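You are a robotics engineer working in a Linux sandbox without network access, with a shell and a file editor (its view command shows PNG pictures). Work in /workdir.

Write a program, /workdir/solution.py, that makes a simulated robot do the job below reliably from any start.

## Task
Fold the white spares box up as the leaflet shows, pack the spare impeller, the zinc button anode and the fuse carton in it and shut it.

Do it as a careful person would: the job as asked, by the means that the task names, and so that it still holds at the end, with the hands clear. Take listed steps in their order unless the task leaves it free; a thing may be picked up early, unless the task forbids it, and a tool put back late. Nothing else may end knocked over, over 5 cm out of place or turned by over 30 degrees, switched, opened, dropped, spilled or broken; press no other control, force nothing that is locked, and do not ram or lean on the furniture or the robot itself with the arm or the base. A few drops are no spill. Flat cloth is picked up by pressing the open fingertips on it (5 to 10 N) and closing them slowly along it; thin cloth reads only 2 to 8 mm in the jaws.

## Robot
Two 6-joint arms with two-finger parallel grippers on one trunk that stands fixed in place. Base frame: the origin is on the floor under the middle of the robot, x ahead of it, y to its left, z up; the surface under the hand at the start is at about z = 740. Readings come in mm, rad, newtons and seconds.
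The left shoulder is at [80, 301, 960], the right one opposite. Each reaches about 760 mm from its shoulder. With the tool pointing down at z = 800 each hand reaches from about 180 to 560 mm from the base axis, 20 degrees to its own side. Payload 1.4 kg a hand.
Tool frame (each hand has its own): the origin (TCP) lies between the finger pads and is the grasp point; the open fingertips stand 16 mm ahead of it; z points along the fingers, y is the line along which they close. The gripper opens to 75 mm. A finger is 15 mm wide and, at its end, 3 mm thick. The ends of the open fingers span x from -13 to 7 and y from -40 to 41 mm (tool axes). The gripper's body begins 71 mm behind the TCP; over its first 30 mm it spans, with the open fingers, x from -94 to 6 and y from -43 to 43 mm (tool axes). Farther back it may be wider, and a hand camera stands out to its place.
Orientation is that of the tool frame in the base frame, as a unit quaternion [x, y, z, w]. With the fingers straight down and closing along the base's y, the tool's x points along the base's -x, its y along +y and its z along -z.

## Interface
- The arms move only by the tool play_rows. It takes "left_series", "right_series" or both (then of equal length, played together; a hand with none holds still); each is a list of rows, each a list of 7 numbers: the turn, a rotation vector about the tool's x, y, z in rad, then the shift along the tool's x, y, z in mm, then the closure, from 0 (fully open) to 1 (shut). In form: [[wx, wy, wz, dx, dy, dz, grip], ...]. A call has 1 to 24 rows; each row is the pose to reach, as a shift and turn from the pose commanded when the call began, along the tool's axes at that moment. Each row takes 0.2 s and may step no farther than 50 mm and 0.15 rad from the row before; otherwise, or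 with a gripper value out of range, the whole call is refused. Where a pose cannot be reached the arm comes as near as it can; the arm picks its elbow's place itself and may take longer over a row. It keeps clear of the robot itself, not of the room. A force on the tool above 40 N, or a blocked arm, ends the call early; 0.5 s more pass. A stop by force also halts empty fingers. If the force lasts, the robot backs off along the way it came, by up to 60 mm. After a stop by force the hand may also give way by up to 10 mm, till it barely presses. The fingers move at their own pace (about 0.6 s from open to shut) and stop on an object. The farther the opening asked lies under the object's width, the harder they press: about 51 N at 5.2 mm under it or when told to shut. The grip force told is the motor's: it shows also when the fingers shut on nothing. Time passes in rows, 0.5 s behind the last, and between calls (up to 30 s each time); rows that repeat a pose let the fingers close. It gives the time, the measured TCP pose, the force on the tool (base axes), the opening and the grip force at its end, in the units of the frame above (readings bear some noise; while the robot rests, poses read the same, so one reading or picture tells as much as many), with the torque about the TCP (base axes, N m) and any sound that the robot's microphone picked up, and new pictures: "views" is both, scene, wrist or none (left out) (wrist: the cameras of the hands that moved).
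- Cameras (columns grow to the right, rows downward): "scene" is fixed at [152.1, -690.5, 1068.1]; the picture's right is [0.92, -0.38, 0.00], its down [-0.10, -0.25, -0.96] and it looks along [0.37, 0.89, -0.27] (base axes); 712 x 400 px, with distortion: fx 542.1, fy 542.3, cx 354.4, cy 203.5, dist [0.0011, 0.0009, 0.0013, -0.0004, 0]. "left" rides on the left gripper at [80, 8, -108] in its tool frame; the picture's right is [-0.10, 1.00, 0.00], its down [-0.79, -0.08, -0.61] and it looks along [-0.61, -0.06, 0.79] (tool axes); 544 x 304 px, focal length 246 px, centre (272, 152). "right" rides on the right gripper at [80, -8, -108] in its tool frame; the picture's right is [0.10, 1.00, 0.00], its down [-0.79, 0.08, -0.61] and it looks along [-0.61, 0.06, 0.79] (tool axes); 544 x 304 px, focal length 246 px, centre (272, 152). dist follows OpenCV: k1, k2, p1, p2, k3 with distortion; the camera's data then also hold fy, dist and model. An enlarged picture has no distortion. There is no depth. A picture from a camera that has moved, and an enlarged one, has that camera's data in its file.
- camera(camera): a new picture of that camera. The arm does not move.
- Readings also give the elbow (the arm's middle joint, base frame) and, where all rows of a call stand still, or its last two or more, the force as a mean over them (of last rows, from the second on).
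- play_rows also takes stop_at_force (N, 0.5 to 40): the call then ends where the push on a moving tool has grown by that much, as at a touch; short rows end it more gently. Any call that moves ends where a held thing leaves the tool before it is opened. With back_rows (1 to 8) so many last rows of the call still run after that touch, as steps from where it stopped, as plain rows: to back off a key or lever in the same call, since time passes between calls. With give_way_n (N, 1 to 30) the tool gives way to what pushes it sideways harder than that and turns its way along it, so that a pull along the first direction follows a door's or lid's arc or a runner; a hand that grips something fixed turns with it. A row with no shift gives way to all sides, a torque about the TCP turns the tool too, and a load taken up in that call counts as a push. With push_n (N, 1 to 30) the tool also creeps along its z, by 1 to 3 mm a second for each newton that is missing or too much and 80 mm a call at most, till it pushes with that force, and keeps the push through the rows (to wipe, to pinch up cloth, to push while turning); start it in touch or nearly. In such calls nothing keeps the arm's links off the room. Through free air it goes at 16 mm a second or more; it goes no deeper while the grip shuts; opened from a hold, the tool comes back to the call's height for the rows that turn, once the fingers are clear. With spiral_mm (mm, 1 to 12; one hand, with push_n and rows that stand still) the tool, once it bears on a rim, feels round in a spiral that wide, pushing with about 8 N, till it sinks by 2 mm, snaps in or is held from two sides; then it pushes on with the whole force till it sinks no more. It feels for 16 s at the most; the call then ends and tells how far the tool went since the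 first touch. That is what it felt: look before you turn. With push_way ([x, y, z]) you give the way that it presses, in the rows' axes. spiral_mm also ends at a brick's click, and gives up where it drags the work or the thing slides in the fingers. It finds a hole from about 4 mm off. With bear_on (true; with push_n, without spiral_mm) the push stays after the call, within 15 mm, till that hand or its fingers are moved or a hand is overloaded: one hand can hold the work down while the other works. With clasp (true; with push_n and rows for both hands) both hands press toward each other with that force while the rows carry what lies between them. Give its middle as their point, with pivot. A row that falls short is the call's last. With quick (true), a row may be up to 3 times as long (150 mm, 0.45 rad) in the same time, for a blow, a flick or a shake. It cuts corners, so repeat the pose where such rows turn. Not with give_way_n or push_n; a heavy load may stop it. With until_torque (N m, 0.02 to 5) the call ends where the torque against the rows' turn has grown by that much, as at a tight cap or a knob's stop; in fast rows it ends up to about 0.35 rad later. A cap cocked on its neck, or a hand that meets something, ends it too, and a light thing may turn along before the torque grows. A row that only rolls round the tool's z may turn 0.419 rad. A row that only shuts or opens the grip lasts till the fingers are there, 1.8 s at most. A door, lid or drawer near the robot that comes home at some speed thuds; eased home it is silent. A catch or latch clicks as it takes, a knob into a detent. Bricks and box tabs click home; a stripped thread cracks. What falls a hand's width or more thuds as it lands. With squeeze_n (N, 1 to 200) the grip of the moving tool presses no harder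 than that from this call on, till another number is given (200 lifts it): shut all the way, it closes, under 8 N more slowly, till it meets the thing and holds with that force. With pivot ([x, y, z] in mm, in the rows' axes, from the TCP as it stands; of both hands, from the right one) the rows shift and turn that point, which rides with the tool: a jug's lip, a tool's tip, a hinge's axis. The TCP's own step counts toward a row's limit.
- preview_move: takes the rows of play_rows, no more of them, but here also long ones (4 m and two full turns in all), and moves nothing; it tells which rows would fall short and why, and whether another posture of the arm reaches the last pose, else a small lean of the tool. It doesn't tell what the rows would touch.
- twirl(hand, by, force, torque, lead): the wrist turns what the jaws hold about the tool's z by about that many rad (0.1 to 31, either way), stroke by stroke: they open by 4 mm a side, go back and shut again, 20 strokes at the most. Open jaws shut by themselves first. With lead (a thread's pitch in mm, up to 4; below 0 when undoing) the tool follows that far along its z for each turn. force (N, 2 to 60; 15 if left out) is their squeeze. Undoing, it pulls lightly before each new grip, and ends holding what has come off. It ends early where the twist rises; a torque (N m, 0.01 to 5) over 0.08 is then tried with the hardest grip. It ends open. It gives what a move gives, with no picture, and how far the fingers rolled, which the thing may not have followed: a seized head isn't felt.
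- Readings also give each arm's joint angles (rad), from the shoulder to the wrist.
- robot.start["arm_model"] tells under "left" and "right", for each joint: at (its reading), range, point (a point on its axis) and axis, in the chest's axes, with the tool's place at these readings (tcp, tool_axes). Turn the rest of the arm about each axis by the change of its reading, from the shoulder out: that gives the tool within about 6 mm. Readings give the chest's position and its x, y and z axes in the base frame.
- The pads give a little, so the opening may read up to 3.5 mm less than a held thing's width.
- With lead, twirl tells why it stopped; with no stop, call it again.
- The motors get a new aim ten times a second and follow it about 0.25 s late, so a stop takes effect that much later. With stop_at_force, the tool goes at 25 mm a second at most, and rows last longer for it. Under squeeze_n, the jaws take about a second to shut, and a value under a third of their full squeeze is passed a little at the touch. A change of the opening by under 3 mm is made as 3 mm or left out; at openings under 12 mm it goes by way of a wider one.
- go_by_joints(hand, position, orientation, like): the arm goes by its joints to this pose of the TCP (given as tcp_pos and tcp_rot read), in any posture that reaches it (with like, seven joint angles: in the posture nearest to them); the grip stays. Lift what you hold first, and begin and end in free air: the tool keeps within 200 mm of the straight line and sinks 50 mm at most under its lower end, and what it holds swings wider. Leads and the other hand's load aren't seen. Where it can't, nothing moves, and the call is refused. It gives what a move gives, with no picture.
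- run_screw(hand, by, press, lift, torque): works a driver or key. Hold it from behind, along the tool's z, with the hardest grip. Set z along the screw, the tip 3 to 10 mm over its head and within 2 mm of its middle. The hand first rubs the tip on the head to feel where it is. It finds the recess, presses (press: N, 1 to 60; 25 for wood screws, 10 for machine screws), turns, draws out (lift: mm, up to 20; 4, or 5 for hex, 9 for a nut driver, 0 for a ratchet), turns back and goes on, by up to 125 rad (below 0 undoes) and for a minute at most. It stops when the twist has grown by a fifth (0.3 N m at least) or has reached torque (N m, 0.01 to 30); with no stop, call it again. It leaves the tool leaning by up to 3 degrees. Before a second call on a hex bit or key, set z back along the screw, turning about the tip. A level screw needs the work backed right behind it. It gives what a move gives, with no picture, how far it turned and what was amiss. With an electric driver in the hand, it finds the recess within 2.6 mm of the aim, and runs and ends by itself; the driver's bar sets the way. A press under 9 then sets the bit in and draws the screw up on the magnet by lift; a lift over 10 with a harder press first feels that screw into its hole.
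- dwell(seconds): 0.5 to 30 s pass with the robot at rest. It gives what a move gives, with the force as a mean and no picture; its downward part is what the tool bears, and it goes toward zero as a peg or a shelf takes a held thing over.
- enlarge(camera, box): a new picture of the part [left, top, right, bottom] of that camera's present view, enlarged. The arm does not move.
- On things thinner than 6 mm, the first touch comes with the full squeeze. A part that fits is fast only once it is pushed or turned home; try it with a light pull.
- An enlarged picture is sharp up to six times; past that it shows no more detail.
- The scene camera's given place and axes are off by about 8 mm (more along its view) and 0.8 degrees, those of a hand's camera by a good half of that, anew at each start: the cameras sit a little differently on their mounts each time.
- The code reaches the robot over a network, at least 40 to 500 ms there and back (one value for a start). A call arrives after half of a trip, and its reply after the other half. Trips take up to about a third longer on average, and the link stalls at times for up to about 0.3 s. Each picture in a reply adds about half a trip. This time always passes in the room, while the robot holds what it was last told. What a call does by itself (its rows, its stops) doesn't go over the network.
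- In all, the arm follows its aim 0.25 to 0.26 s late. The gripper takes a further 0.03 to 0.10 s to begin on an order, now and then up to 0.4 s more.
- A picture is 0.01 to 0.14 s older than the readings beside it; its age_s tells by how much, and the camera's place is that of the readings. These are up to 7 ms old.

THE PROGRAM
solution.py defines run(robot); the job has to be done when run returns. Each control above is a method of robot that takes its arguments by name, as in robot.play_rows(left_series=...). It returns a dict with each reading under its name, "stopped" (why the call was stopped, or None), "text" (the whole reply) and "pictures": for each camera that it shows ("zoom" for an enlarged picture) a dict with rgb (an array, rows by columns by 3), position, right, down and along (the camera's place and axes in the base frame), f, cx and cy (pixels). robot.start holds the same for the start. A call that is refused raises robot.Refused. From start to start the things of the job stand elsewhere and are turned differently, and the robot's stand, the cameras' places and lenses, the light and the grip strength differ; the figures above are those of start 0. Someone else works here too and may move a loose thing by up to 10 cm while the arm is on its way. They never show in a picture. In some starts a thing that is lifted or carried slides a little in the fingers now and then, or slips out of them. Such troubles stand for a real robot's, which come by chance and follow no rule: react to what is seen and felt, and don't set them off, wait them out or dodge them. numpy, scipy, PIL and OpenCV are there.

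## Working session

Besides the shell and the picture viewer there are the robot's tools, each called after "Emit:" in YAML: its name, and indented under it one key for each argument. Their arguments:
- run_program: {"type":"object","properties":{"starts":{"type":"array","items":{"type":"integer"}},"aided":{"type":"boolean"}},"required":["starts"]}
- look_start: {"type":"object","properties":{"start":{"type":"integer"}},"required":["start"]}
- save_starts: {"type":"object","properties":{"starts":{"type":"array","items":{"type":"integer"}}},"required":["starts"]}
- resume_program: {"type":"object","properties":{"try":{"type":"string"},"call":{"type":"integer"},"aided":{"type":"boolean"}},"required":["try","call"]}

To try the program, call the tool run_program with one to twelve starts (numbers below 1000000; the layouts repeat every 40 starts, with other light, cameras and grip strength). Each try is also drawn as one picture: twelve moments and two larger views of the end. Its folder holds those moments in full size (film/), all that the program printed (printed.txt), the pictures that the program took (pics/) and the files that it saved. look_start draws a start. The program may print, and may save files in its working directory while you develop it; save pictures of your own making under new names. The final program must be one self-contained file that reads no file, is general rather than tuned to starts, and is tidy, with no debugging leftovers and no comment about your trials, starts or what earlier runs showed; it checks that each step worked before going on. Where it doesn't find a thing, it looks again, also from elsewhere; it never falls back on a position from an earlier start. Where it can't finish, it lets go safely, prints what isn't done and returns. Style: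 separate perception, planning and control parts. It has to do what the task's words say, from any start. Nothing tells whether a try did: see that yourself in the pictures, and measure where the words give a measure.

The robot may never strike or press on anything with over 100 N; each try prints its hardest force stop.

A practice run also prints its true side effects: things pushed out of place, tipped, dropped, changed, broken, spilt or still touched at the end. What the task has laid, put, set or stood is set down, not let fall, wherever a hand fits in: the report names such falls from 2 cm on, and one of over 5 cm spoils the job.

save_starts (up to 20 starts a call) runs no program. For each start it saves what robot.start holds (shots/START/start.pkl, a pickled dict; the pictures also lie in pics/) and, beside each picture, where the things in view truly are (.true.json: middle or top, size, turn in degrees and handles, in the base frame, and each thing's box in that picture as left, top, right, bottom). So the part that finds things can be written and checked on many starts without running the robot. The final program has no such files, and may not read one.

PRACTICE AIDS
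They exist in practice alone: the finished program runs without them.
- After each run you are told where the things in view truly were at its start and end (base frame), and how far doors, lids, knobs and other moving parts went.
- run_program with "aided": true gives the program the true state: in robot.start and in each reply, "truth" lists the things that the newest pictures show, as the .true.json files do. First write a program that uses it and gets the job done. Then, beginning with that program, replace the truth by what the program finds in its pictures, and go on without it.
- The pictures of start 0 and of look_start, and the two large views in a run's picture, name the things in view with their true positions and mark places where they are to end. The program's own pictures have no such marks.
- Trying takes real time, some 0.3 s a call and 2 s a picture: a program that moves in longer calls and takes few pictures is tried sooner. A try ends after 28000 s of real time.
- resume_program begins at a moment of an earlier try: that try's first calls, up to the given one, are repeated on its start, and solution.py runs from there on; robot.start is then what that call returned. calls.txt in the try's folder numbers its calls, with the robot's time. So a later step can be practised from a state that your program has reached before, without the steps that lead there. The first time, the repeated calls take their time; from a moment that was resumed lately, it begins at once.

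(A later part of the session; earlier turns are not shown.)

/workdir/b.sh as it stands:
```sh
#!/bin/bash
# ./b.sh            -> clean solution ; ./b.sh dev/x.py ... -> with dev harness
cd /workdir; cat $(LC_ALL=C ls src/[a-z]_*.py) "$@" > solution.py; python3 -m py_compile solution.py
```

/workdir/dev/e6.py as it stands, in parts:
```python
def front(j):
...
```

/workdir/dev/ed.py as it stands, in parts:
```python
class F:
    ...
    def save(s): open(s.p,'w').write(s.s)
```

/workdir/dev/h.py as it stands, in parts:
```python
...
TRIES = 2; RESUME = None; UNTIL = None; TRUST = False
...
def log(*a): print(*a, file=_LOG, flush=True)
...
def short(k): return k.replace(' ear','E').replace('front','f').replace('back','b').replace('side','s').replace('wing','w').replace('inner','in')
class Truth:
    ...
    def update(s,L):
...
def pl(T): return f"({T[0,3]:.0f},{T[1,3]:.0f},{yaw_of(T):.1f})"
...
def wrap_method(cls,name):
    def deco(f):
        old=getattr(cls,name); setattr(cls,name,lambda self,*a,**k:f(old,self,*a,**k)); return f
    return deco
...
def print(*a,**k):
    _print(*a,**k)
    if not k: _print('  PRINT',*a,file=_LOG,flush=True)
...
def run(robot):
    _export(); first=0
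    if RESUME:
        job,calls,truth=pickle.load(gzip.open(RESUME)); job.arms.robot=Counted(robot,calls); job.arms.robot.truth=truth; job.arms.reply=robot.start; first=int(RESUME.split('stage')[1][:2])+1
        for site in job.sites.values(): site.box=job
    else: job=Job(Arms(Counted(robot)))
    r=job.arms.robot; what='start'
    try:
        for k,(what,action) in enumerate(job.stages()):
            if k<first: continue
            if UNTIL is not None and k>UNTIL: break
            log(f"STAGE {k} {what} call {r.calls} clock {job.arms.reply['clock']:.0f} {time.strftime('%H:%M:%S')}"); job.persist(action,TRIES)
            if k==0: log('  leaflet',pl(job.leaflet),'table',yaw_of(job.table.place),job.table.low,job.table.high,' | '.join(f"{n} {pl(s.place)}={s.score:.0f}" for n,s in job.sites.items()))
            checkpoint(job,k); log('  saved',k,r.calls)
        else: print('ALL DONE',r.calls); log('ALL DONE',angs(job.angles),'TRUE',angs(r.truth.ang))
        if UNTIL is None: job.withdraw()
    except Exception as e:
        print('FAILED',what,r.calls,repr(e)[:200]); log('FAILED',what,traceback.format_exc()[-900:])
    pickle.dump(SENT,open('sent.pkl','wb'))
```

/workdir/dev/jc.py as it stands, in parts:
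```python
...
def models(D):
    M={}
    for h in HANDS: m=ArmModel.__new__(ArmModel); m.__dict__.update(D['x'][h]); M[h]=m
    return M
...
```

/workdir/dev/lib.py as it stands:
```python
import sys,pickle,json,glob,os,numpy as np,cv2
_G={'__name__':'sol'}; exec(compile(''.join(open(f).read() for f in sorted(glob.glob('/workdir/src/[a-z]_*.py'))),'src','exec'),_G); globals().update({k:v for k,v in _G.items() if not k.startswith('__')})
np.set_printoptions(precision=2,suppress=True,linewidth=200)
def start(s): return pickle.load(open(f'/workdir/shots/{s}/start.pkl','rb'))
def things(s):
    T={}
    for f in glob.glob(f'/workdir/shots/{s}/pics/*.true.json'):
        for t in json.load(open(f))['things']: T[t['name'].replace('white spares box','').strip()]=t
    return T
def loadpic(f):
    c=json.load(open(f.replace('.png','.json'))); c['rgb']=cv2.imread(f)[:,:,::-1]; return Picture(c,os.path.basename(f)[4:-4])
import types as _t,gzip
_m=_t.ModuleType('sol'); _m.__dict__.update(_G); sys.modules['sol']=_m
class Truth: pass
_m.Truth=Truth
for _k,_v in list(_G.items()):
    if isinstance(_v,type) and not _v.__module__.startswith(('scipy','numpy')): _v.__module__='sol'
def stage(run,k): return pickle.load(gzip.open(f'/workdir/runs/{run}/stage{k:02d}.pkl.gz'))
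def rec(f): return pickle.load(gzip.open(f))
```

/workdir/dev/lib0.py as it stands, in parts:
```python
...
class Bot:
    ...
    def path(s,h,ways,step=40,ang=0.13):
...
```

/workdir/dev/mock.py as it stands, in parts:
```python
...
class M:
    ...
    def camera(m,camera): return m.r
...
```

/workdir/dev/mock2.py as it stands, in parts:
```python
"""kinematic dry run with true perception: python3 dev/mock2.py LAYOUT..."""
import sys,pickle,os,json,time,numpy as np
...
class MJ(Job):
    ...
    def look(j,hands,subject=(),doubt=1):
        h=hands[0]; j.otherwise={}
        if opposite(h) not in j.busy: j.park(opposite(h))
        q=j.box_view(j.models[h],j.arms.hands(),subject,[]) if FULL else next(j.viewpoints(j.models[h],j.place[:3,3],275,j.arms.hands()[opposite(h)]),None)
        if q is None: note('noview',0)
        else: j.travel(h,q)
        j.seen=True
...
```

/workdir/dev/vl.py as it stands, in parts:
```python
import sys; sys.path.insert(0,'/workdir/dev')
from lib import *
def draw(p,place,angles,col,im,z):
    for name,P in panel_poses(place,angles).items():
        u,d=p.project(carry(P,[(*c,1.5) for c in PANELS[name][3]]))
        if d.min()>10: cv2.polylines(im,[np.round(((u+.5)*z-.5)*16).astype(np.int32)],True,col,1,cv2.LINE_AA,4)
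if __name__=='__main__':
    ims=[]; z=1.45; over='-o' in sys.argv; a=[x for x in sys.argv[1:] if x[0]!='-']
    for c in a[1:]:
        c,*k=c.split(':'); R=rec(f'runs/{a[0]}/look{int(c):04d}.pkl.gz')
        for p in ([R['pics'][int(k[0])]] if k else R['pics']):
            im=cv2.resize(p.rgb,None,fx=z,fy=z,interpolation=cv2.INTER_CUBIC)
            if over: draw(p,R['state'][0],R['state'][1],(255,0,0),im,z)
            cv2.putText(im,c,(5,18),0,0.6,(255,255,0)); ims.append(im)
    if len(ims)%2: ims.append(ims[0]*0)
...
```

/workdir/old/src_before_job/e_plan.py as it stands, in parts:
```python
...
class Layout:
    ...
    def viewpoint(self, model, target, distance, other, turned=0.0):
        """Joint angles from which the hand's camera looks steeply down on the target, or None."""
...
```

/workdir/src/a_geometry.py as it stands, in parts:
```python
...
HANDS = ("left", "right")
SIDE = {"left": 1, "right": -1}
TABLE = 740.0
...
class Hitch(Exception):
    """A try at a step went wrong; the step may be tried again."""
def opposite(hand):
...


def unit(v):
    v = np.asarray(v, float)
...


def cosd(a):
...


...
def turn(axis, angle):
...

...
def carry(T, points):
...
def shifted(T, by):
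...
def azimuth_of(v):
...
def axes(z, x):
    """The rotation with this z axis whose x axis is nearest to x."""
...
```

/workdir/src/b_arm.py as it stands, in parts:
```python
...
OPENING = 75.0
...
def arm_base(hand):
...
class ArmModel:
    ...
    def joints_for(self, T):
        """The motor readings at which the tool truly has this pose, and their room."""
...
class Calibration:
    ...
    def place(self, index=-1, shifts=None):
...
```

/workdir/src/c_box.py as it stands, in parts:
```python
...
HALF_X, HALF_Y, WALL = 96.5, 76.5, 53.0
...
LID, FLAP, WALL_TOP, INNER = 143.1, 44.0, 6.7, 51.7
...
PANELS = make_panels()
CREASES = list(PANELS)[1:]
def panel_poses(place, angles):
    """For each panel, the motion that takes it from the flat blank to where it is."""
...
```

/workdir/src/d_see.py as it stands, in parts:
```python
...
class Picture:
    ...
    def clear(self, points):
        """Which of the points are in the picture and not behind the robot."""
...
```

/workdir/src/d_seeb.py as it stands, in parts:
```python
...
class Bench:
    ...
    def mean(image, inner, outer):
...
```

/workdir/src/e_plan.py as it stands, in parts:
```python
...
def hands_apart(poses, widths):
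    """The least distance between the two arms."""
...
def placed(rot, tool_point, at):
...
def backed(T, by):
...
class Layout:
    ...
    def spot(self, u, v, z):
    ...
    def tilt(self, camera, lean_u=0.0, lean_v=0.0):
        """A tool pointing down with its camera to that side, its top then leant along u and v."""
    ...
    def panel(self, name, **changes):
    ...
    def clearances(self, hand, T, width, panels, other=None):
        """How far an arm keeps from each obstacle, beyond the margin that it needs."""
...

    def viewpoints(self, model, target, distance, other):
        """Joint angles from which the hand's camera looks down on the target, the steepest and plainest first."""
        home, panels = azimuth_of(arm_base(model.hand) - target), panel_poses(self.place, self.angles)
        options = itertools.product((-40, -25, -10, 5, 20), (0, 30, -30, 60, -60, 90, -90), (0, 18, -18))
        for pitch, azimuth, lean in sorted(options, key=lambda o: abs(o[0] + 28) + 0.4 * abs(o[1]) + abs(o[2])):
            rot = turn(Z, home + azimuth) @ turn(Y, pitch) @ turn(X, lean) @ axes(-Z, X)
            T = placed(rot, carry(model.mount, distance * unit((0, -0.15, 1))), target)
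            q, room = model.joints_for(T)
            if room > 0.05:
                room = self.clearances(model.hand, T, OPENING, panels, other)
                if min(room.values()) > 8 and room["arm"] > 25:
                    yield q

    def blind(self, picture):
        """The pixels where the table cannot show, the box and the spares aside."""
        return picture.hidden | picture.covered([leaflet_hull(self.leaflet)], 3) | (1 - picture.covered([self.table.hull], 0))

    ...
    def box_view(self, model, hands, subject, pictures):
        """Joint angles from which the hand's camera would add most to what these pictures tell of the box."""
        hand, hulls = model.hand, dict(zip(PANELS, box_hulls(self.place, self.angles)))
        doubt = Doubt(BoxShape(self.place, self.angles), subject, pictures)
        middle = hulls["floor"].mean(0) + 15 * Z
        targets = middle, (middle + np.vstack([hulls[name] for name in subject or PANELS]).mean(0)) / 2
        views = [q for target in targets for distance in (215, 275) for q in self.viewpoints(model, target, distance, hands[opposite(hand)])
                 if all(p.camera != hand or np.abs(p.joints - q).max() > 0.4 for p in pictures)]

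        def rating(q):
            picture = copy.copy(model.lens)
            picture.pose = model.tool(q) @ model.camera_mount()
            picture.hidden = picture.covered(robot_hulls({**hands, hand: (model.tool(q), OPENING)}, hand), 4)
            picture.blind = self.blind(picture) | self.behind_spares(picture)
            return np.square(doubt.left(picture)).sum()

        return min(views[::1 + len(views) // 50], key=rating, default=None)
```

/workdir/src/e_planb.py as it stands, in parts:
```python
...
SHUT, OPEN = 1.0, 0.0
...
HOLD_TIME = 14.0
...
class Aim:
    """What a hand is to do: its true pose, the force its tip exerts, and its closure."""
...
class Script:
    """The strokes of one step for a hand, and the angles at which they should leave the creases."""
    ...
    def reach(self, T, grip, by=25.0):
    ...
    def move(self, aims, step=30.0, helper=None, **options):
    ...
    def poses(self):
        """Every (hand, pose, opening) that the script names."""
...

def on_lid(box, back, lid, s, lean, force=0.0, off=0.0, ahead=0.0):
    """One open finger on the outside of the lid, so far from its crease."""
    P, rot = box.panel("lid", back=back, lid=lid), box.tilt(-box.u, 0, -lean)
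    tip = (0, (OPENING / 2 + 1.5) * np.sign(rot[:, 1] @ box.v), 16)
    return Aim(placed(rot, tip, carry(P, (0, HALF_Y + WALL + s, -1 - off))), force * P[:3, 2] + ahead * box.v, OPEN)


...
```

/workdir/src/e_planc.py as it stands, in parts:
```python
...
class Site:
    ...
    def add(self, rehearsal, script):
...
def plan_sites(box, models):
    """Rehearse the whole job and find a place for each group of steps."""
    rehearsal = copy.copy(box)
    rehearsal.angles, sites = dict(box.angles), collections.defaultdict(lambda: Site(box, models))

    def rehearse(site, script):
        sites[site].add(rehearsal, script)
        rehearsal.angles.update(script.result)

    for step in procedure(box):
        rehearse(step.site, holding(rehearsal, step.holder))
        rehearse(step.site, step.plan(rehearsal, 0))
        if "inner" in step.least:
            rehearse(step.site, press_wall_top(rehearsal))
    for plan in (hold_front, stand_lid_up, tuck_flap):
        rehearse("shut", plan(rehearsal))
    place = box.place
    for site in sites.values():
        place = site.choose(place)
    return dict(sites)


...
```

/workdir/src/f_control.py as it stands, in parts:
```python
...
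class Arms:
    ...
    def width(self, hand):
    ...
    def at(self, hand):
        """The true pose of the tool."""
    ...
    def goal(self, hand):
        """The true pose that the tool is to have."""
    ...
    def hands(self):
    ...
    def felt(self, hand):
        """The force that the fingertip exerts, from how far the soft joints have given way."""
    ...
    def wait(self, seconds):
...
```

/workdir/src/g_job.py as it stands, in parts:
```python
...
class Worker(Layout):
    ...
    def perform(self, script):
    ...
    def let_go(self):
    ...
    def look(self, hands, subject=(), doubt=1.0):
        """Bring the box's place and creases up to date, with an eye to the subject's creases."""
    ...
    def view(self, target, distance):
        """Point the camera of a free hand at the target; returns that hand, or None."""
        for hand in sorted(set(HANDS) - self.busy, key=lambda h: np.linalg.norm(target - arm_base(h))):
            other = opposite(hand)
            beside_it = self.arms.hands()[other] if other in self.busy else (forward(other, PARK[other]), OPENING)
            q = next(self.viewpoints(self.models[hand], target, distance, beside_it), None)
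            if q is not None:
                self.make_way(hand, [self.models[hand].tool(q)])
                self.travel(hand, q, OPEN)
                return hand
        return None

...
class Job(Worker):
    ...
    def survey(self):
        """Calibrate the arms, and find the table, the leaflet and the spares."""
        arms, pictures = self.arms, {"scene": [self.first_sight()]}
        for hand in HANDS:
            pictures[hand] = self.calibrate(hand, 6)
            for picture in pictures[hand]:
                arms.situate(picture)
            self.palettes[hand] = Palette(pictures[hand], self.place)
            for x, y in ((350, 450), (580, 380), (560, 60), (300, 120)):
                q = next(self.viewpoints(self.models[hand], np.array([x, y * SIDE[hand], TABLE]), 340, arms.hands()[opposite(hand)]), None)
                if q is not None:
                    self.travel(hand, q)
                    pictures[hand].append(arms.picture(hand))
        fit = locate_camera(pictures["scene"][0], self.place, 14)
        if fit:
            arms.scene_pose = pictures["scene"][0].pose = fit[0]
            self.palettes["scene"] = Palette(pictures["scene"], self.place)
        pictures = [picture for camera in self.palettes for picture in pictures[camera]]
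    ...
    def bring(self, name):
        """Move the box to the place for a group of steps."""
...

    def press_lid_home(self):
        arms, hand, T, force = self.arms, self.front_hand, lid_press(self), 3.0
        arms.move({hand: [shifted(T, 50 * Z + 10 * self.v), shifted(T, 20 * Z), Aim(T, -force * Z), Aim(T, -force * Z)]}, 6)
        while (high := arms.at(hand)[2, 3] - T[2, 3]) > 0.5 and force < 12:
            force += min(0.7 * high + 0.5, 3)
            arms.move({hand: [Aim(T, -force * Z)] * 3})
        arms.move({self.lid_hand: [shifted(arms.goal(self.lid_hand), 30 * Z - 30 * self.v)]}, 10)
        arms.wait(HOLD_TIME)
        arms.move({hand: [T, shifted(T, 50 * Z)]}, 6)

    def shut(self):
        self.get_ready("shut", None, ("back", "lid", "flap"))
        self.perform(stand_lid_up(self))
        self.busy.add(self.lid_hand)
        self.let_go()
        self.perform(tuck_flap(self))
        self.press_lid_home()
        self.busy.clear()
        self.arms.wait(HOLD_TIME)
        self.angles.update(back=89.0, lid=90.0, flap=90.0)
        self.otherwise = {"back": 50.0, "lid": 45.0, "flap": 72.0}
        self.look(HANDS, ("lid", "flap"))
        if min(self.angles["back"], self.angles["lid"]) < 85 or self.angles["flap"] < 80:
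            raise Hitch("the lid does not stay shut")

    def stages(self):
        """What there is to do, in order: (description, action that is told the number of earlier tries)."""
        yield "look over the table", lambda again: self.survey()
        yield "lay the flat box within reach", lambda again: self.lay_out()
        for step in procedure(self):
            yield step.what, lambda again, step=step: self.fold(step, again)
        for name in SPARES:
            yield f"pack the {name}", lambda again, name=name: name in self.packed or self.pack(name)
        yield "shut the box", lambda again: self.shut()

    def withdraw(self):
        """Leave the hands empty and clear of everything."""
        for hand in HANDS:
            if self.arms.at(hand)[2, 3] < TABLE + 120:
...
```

View /workdir/tmp.png

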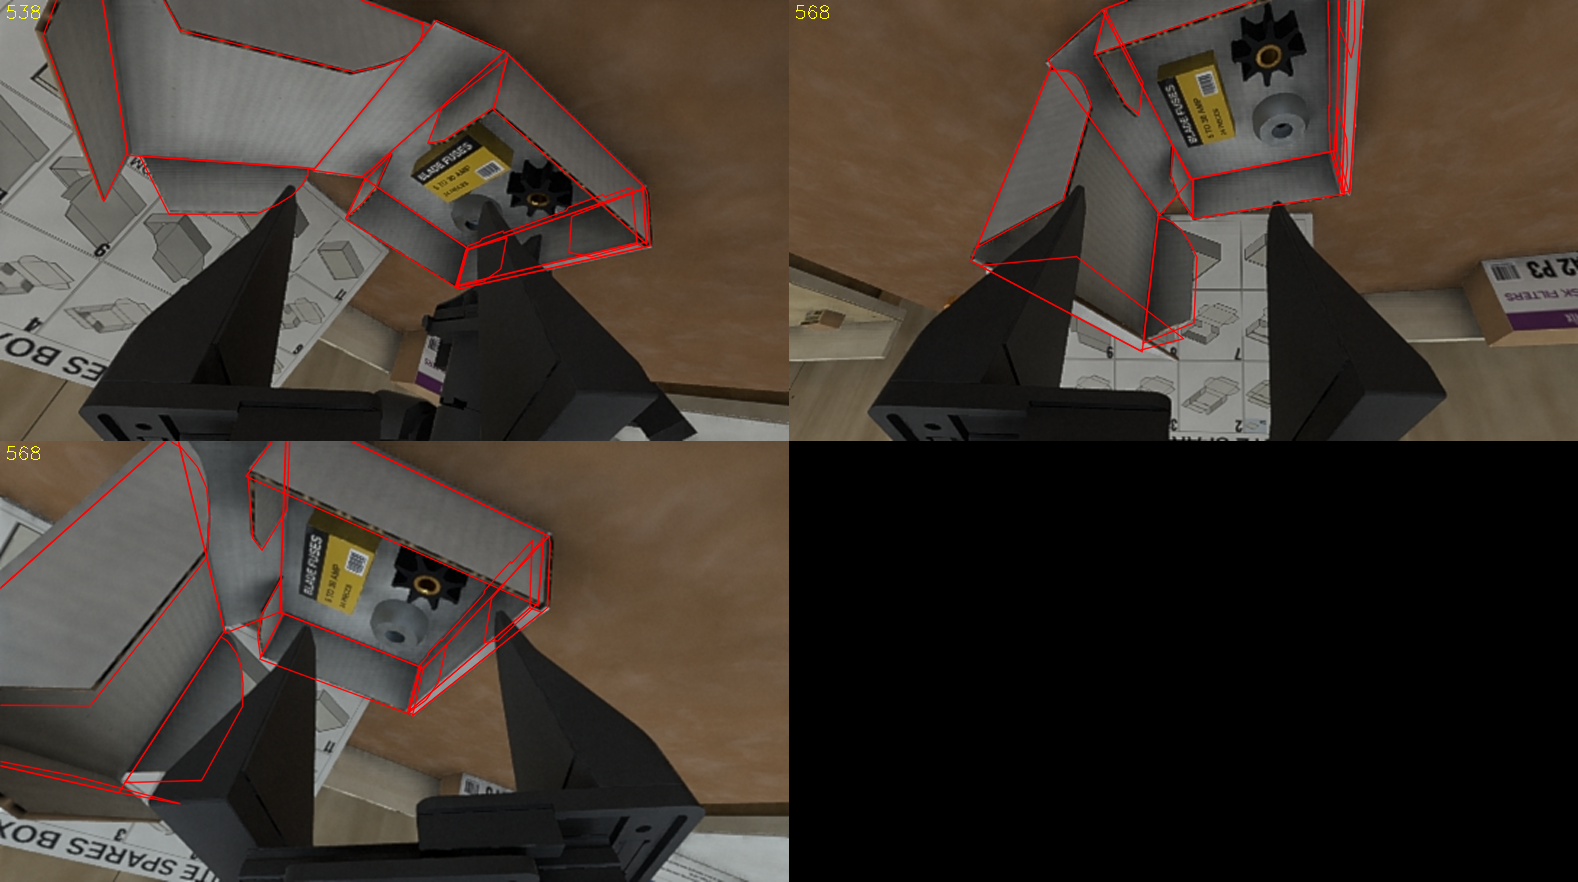

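```bash
cd /workdir
python3 - <<'E'
import sys; sys.path.insert(0,'dev'); from ed import F
F('src/e_plan.py').cut('    def viewpoints(','    def blind(','''    def viewpoint(self, model, target, other, distance, pitch, azimuth, lean, aside=0.0):
        """Joint angles at which the hand's camera has the target in view, if the arm has room there."""
        rot = turn(Z, azimuth_of(arm_base(model.hand) - target) + azimuth) @ turn(Y, pitch) @ turn(X, lean) @ axes(-Z, X)
        T = placed(rot, carry(model.mount, distance * unit((aside, -0.15, 1))), target)
        q, room = model.joints_for(T)
        if room > 0.05:
            room = self.clearances(model.hand, T, OPENING, panel_poses(self.place, self.angles), other)
            if min(room.values()) > 8 and room["arm"] > 18:
                return q
        return None

    def plain_view(self, model, target, distance, other):
        """The steepest and plainest viewpoint, or None."""
        options = itertools.product((-40, -25, -10, 5, 20), (0, 30, -30, 60, -60, 90, -90), (0, 18, -18))
        views = (self.viewpoint(model, target, other, distance, *option)
                 for option in sorted(options, key=lambda o: abs(o[0] + 28) + 0.4 * abs(o[1]) + abs(o[2])))
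        return next((q for q in views if q is not None), None)

''').cut('        middle = hulls["floor"]','        def rating(q)','''        middle, chance, views = hulls["floor"].mean(0) + 15 * Z, np.random.default_rng(len(pictures)), []
        aim = np.vstack([hulls[name] for name in subject or PANELS]).mean(0) - middle
        for k in range(3000):
            q = self.viewpoint(model, middle + chance.uniform(0, 0.7) * aim, hands[opposite(hand)],
                               *chance.uniform((200, -45, -110, -30, -0.4), (290 + k / 30, 20, 110, 30, 0.4)))
            if q is not None and all(p.camera != hand or np.abs(p.joints - q).max() > 0.4 for p in pictures):
                views.append(q)
            if len(views) == 45:
                break

''').rep("min(views[::1 + len(views) // 50], key=rating","min(views, key=rating").save()
F('src/g_job.py').rep("q = next(self.viewpoints(self.models[hand], target, distance, beside_it), None)","q = self.plain_view(self.models[hand], target, distance, beside_it)"
).rep("q = next(self.viewpoints(self.models[hand], np.array([x, y * SIDE[hand], TABLE]), 340, arms.hands()[opposite(hand)]), None)","q = self.plain_view(self.models[hand], np.array([x, y * SIDE[hand], TABLE]), 340, arms.hands()[opposite(hand)])"
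).cut('    def press_lid_home(','    def stages(','''    def shut(self):
        self.bring("shut")
        self.let_go()
        self.look([self.lid_hand], ("back", "lid", "flap"), 0.85)
        self.perform(stop_in_front(self))
        self.busy.add(self.front_hand)
        self.perform(bring_lid_over(self))
        self.busy.add(self.lid_hand)
        self.perform(tuck_flap(self))
        self.press_lid_home()
        self.busy.clear()
        self.arms.wait(HOLD_TIME)
        self.otherwise = {"back": 50.0, "lid": 45.0, "flap": 72.0}
        self.look(HANDS, ("lid", "flap"))
        if min(self.angles["back"], self.angles["lid"]) < 85 or self.angles["flap"] < 80:
            raise Hitch("the lid does not stay shut")

    def press_lid_home(self):
        arms, hand, force = self.arms, self.lid_hand, 3.0
        T = on_lid(self, 90, 90).T
        while (high := arms.at(hand)[2, 3] - T[2, 3]) > -0.5 and force < 14:
            force += min(0.5 * high + 0.8, 2.5)
            arms.move({hand: [on_lid(self, 90, 90, force=force, ahead=1)] * 3})
        arms.wait(HOLD_TIME)
        arms.move({hand: [T, shifted(T, 20 * Z), shifted(T, 60 * Z)]}, 6)
        self.angles.update(back=89.0, lid=90.0, flap=90.0)

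''').save()
F('src/e_planb.py').cut('def on_lid(',None,'''def on_lid(box, back, lid, s=98.0, force=0.0, off=0.0, ahead=0.0):
    """Shut fingertips on the outside of the lid, so far from its crease."""
    P, rot = box.panel("lid", back=back, lid=lid), box.tilt(-box.u, 0, -np.interp(lid + back, [110, 170], [48, 36]))
    tip = (0, 3 * np.sign(rot[:, 1] @ box.v) * cosd(min(lid + back, 180) / 2), 16)
    return Aim(placed(rot, tip, carry(P, (0, HALF_Y + WALL + s, -off))), force * P[:3, 2] + ahead * box.v, SHUT)


def from_front(box, point, lean=32.0):
    """The pose with the back of the shut fingertips at this point, from the front."""
    rot = box.tilt(-box.u, 0, lean)
    return placed(rot, (0, -3 * np.sign(rot[:, 1] @ box.v), 16), point)


def on_flap(box, lid, flap, r, force=0.0, off=0.0):
    """Shut fingertips on the outside of the flap, so far from its crease."""
    P = box.panel("flap", back=90, lid=lid, flap=flap)
    return Aim(from_front(box, carry(P, (0, HALF_Y + WALL + LID + r, -off))), force * P[:3, 2], SHUT)


def stop_in_front(box):
    """Fingertips on the table before the front wall keep the box from sliding."""
    script, T = Script(box.front_hand), from_front(box, box.spot(0, 81, 4), 40)
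    script.reach(shifted(T, 10 * box.v + 8 * Z), SHUT)
    script.move([shifted(T, 2 * Z), Aim(T, -6 * Z)], 4)
    return script


def bring_lid_over(box):
    back, lid = box.angles["back"], box.angles["lid"]
    script, upright = Script(box.lid_hand, {"back": 90.0, "lid": 62.0}), max(lid + 4, 20)
    script.reach(on_lid(box, back, lid, 126, off=14).T, SHUT)
    script.move([on_lid(box, back + s * (90 - back), lid + s * (upright - lid), 125, 1.5 * s) for s in np.linspace(0.1, 1, 5)], 10)
    script.move([on_lid(box, 90, upright + s * (62 - upright), 125 - 30 * s, 2 + 0.6 * s, ahead=-0.5) for s in np.linspace(0.2, 1, 5)], 6)
    return script


def tuck_flap(box):
    """One hand bends the flap in, while the other lowers the lid till the flap is behind the inner wall."""
    script, flap = Script(box.front_hand, {"back": 90.0, "lid": 79.0, "flap": 95.0}), box.angles["flap"]
    T = from_front(box, box.spot(0, 81, 4), 40)
    script.move([T, shifted(T, 25 * box.v + 15 * Z), shifted(on_flap(box, 62, flap, 32, off=12).T, 15 * box.v), on_flap(box, 62, flap, 32, off=8)], 10)
    for lid, flap, r, force in ((62, 88, 32, 1.5), (63, 102, 32, 2.5), (67, 116, 32, 3.5), (73, 115, 31, 3.5), (79, 109, 26, 4)):
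        script.move([on_flap(box, lid, flap, r, force)] * 2, 4, [on_lid(box, 90, lid, force=2.8, ahead=0.4 * force)])
    T = on_flap(box, 79, 100, 22).T
    script.move([T, backed(T, 15), shifted(backed(T, 50), 15 * box.v)], 6, [on_lid(box, 90, 80, force=3.5, ahead=1)])
    return script
''').save()
F('src/e_planc.py').rep("(hold_front, stand_lid_up, tuck_flap)","(stop_in_front, bring_lid_over, tuck_flap)").save()
F('dev/mock2.py').rep("next(j.viewpoints(j.models[h],j.place[:3,3],275,j.arms.hands()[opposite(h)]),None)","j.plain_view(j.models[h],j.place[:3,3],320,j.arms.hands()[opposite(h)])").save()
F('dev/h.py').rep('''SENT=[]
''','''SENT=[]; PEEK=[]
def peek(a,tag=''):
    r=a.robot; t=r.truth; t.fresh=set()
    for c in PEEK[0]: r.camera(camera=c)
    log('    peek',r.calls,tag,pl(t.W@t.B),' '.join(f"{short(k)}={t.ang[k]:.1f}" for k in PEEK[1] if k in t.fresh),f'tilt{t.tilt}' if t.tilt else '',*[f"{h[0]}:d{(a.at(h)-a.goal(h))[:3,3].round().astype(int)} f{a.felt(h).round().astype(int)} w{a.width(h):.1f}" for h in PEEK[2]])
@wrap_method(Arms,'move')
def _move(old,a,*x,**k):
    old(a,*x,**k)
    if PEEK: peek(a)
''').save()
E
cat > dev/r.py <<'E'
RESUME='/workdir/runs/058_start35/stage18.pkl.gz'; TRIES=1
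PEEK[:]=[['scene'],['back','lid','flap','wing+','wing-'],HANDS]
E
cat > dev/site1.py <<'E'
import sys; sys.path.insert(0,'/workdir/dev')
from lib import *
j,c,t=stage(sys.argv[1],int(sys.argv[2])); import copy
b=copy.copy(j); b.angles=dict(j.angles)
for plan in (stop_in_front,bring_lid_over,tuck_flap):
    s=plan(b); b.angles.update(s.result); last={}
    for h,T,w in s.poses():
        c=b.clearances(h,T,w,{}); last[h]=T
        print(plan.__name__,h[0],T[:3,3].round(),'room %.0f'%np.degrees(j.models[h].joints_for(T)[1]),{k:round(v) for k,v in c.items() if v<15}, round(hands_apart(last,{h:0 for h in HANDS})) if len(last)==2 else '')
E
python3 dev/site1.py 058_start35 18 | awk 'NR%2==1'; ./b.sh dev/h.py dev/r.py
```

```text
stop_in_front l [442. 239. 781.] room 49 {} 
stop_in_front l [444. 213. 756.] room 49 {'table': -8} 
bring_lid_over r [ 479. -145.  853.] room 29 {} 
bring_lid_over r [ 475. -105.  865.] room 34 {} 
bring_lid_over r [467. -24. 919.] room 25 {} 
bring_lid_over r [458.  72. 922.] room 15 {} 
bring_lid_over r [455.  98. 896.] room 10 {} 
bring_lid_over r [454. 113. 867.] room 7 {} 
tuck_flap l [444. 213. 754.] room 49 {'table': -10} 
tuck_flap l [443. 227. 860.] room 36 {} 
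tuck_flap l [446. 198. 847.] room 42 {} 
tuck_flap r [453. 119. 854.] room 5 {} 57
tuck_flap l [446. 192. 841.] room 43 {} 52
tuck_flap l [447. 186. 831.] room 46 {} 49
tuck_flap r [453. 123. 846.] room 3 {} 44
tuck_flap l [447. 188. 818.] room 48 {} 52
tuck_flap l [446. 193. 808.] room 49 {} 52
tuck_flap r [452. 130. 827.] room 0 {} 45
tuck_flap l [445. 205. 825.] room 45 {} 52
tuck_flap r [452. 130. 826.] room -0 {} 90
```

```bash
cd /workdir && python3 - <<'E'
import sys; sys.path.insert(0,'dev'); from ed import F
F('dev/h.py').rep('''        for site in job.sites.values(): site.box=job
''','''        keep=job.angles; job.angles=dict.fromkeys(CREASES,0.0); job.sites=plan_sites(job,job.models); job.angles=keep
        log('  sites',' | '.join(f"{n} {pl(s.place)}={s.score:.0f}" for n,s in job.sites.items()))
''').save()
E
./b.sh dev/h.py dev/r.py; cat dev/sites.py; python3 dev/mock2.py 35
```

```text
from lib import *
import time
L=pickle.load(open('/workdir/layouts.pkl','rb'))
def mk(B,leaf,near,s=35):
    st=start(s); models={h:ArmModel(h,st) for h in HANDS}
    box=Layout(B); box.leaflet=leaf; box.table=Table(0,near,-600,600); return box,models
if __name__=='__main__':
  for B,leaf,near in ((on_table(354,55,182),on_table(640,-50,-10),170),(on_table(400,-50,10),on_table(640,50,10),170),(on_table(478,161,208),on_table(740,100,0),330),(on_table(290,12,202),on_table(520,-50,-2),140),(on_table(296,214,172),on_table(520,275,8),140)):
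    box,models=mk(B,leaf,near); t=time.time(); S=plan_sites(box,models)
    print(round(time.time()-t),' | '.join(f"{k} {s.place[0,3]:.0f},{s.place[1,3]:.0f},{yaw_of(s.place):.0f} ={s.score:.0f} n{len(s.poses)}" for k,s in S.items()))
35 ok 16s c240 t400,40=24 a[408,293]>[470,400] c[,422,-425]>[,450,-520] {'3:arm': -18, '4:arm': -36, '5:arm': -30, '6:arm': -11, '7:arm': -20, '8:arm': -11, '9:arm': -25, '11:arm': -36, '12:arm': -9}
```

Emit:
resume_program:
  try: "058_start35"
  call: 528
  aided: true

```text
start 35: the program ran to its end; ended at 1707 s after 77 calls; force stops 1, the hardest at 40 N; side effects: none; picture: runs/059_start35/film.png
truly, at the start (base frame, mm): white spares box middle [354.0, 55.0, 741.0], turned -178.0 degrees; spare impeller middle [314.0, 360.0, 751.0], turned 137.0 degrees; white spares box inside top [354.0, 53.0, 743.0], turned -178.0 degrees; zinc button anode middle [408.0, 293.0, 750.0], turned 128.0 degrees; fuse carton middle [422.0, -425.0, 750.0], turned 141.0 degrees; white spares box right back ear middle [234.0, -52.0, 741.0], turned to 0.0 degrees (shut 90.0, open 0.0); white spares box right lid wing middle [248.0, -153.0, 741.0], turned to 0.0 degrees (shut 90.0, open 0.0); white spares box back wall middle [357.0, -48.0, 741.0], turned to -0.0 degrees (shut 90.0, open 0.0); white spares box lid middle [361.0, -146.0, 741.0], turned to 0.0 degrees (shut 90.0, open 0.0); white spares box right side middle [231.0, 51.0, 741.0], turned to -0.0 degrees (shut 90.0, open 0.0); white spares box inner wall middle [348.0, 217.0, 741.0], turned to -0.0 degrees (shut 90.0, open 0.0); white spares box wall top middle [349.0, 188.0, 741.0], turned to -0.0 degrees (shut 90.0, open 0.0); white spares box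 front wall middle [350.0, 158.0, 741.0], turned to -0.0 degrees (shut 90.0, open 0.0); white spares box right front ear middle [227.0, 153.0, 741.0], turned to -0.0 degrees (shut 90.0, open 0.0); white spares box lid flap middle [364.0, -240.0, 741.0], turned to 0.0 degrees (shut 90.0, open 0.0); white spares box left back ear middle [480.0, -43.0, 741.0], turned to 0.0 degrees (shut 90.0, open 0.0)
truly, at the end (base frame, mm): 
truly, parts that move: white spares box right back ear turns from 90 (shut) to 0 (open) degrees: 0 at the start, -28 to 146.5 on the way, 89.5 at the end; white spares box right lid wing turns from 90 (shut) to 0 (open) degrees: 0 at the start, 0 to 148.7 on the way, 88.7 at the end; white spares box back wall turns from 90 (shut) to 0 (open) degrees: -0 at the start, -0.8 to 90.5 on the way, 87.8 at the end; white spares box lid turns from 90 (shut) to 0 (open) degrees: 0 at the start, -0.2 to 94.8 on the way, 94.8 at the end; white spares box right side turns from 90 (shut) to 0 (open) degrees: -0 at the start, -0 to 146.9 on the way, 89.7 at the end; white spares box inner wall turns from 90 (shut) to 0 (open) degrees: -0 at the start, -0 to 109.2 on the way, 91.2 at the end; white spares box wall top turns from 90 (shut) to 0 (open) degrees: -0 at the start, -0 to 98.2 on the way, 88 at the end; white spares box front wall turns from 90 (shut) to 0 (open) degrees: -0 at the start, -0.1 to 90.5 on the way, 89.5 at the end
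ALL DONE 603
```

```bash
cd /workdir; cut -c1-220 runs/059_start35/log.txt; python3 dev/vl.py 059_start35 603 -o
```

```text
  sites tray (400,40,180.0)=24 | lid (358,0,180.0)=24 | wing+ (456,120,180.0)=24 | wing- (456,120,162.0)=24 | flap (456,120,-174.0)=24 | shut (442,100,-174.0)=24
STAGE 19 shut the box call 528 clock 1489 10:02:28
    peek 536  (455,119,-173.9) b=29.4 lid=3.7  l:d[-6  2  0] f[ 0  0 -1] w32.1 r:d[-1  2  7] f[ 0  0 -6] w74.8
    peek 538  (455,121,-174.5) b=29.0 lid=3.7  l:d[-6  1 -2] f[ 0  0 -7] w8.6 r:d[-1  2  7] f[ 0  0 -6] w74.8
  script hold_front 528-538 w8.6
   hold reads [1.1 0.6 7.4] -> [1.1 0.6 7.4] push [ 0.  0. -8.]
    peek 540  (446,107,-173.9) b=28.7 lid=3.6  l:d[-3  5 -1] f[ 0  0 -6] w8.6 r:d[-1  2  7] f[ 0  0 -6] w74.8
  look 543 r1 (443,105,-173.0) mis 1.21 d0.8  [3s] err(2.5,0.9,0.9) w+:85/89
    peek 545  (446,107,-173.9) b=28.7 lid=3.6 w+=88.7  l:d[-3  3  3] f[0 0 1] w25.7 r:d[3 4 5] f[ 2  2 -4] w74.8
  look 550 r2 (446,106,-173.9) mis 0.54 d0.6 b=29 lid=3 flap=74 [6s] err(-0.2,1.0,0.1) b:29/29 lid:3/4 flap:74/73 w-:86/90
    peek 556  (446,107,-173.9) b=28.7 lid=3.6 flap=72.7 w+=88.7 w-=89.6  l:d[ 1 -1  0] f[ 0 -1  0] w0.0 r:d[2 1 8] f[ 0  1 -2] w74.8
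    peek 558  (446,107,-173.9) b=28.7 lid=3.6 flap=72.7 w+=88.7 w-=89.6  l:d[ 0  3 -2] f[ 0 -2 -7] w0.0 r:d[2 1 8] f[ 0  1 -2] w74.8
  script stop_in_front 550-558 w0.0
    peek 564  (446,107,-173.9) lid=3.6 flap=72.7 w+=88.7 w-=89.6  l:d[ 0  3 -2] f[ 0 -1 -7] w0.0 r:d[3 0 4] f[ 0  1 -1] w0.0
    peek 567  (446,107,-174.0) lid=17.0 flap=72.6 w+=88.7 w-=89.6  l:d[ 0  3 -2] f[ 0 -1 -7] w0.0 r:d[3 0 8] f[-1  2 -1] w0.0
    peek 569  (446,106,-174.0) b=90.5 lid=57.6 flap=72.4 w+=88.7 w-=89.6  l:d[-1  3 -3] f[ 0 -1 -7] w0.0 r:d[1 0 5] f[-1  0 -3] w0.0
  script bring_lid_over 558-569 w0.0
    peek 571  (446,106,-173.9) b=90.5 lid=58.6 flap=72.4 w+=88.7 w-=89.6  l:d[1 0 1] f[ 0 -1  0] w0.0 r:d[1 0 6] f[-1  1 -3] w0.0
    peek 573  (446,106,-173.9) b=90.4 lid=60.9 flap=87.5 w+=88.7 w-=89.6  l:d[ 0 -1  0] f[ 0 -2 -1] w0.0 r:d[1 1 1] f[-1  2 -2] w0.0
    peek 575  (446,106,-173.8) b=89.4 lid=62.9 flap=100.5 w+=88.7 w-=89.6  l:d[ 1 -2  0] f[ 0 -2 -1] w0.0 r:d[1 1 2] f[ 0  3 -2] w0.0
    peek 577  (446,106,-173.9) b=86.9 lid=69.4 flap=112.3 w+=88.7 w-=89.6  l:d[ 1 -3  2] f[ 0 -3 -1] w0.0 r:d[0 1 3] f[ 0  3 -2] w0.0
    peek 579  (446,106,-174.0) b=85.9 lid=75.6 flap=112.3 w+=88.7 w-=89.6  l:d[ 1 -4  3] f[ 0 -2  1] w0.0 r:d[0 0 4] f[-1  2 -2] w0.0
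    peek 581  (446,106,-174.0) b=86.7 lid=79.6 flap=111.4 w+=88.7 w-=89.5  l:d[ 2 -7  2] f[ 0 -2  1] w0.0 r:d[0 1 6] f[-1  2 -3] w0.0
    peek 583  (446,106,-173.8) b=86.7 lid=82.0 flap=93.1 w+=88.7 w-=89.4  l:d[2 2 1] f[0 0 2] w0.0 r:d[1 1 4] f[-1  1 -3] w0.0
  script tuck_flap 569-583 w0.0
    peek 585  (446,106,-173.9) b=87.9 lid=94.7 flap=85.1 w+=88.7 w-=89.2  l:d[2 1 1] f[0 1 2] w0.0 r:d[ 0 -2 -3] f[ 0  2 -5] w0.0
    peek 588  (446,106,-174.0) b=87.8 lid=94.8 flap=85.0 w+=88.7 w-=89.2  l:d[3 2 2] f[0 0 2] w0.0 r:d[ 4  0 10] f[ 0  2 -1] w0.0
  look 603 l4 (445,107,-174.0) mis 0.71 d0.5 lid=91 flap=90 [19s] err(0.3,-1.4,-0.2) lid:91/95 flap:90/85
  saved 19 603
  PRINT ALL DONE 603
ALL DONE f=89 top=89 in=94 b=89 lid=91 flap=90 s+=90 fE+=87 bE+=88 w+=89 s-=91 fE-=88 bE-=87 w-=86 TRUE f=90 top=88 in=91 b=88 lid=95 flap=85 s+=90 fE+=90 bE+=90 w+=89 s-=90 fE-=90 bE-=90 w-=89
```

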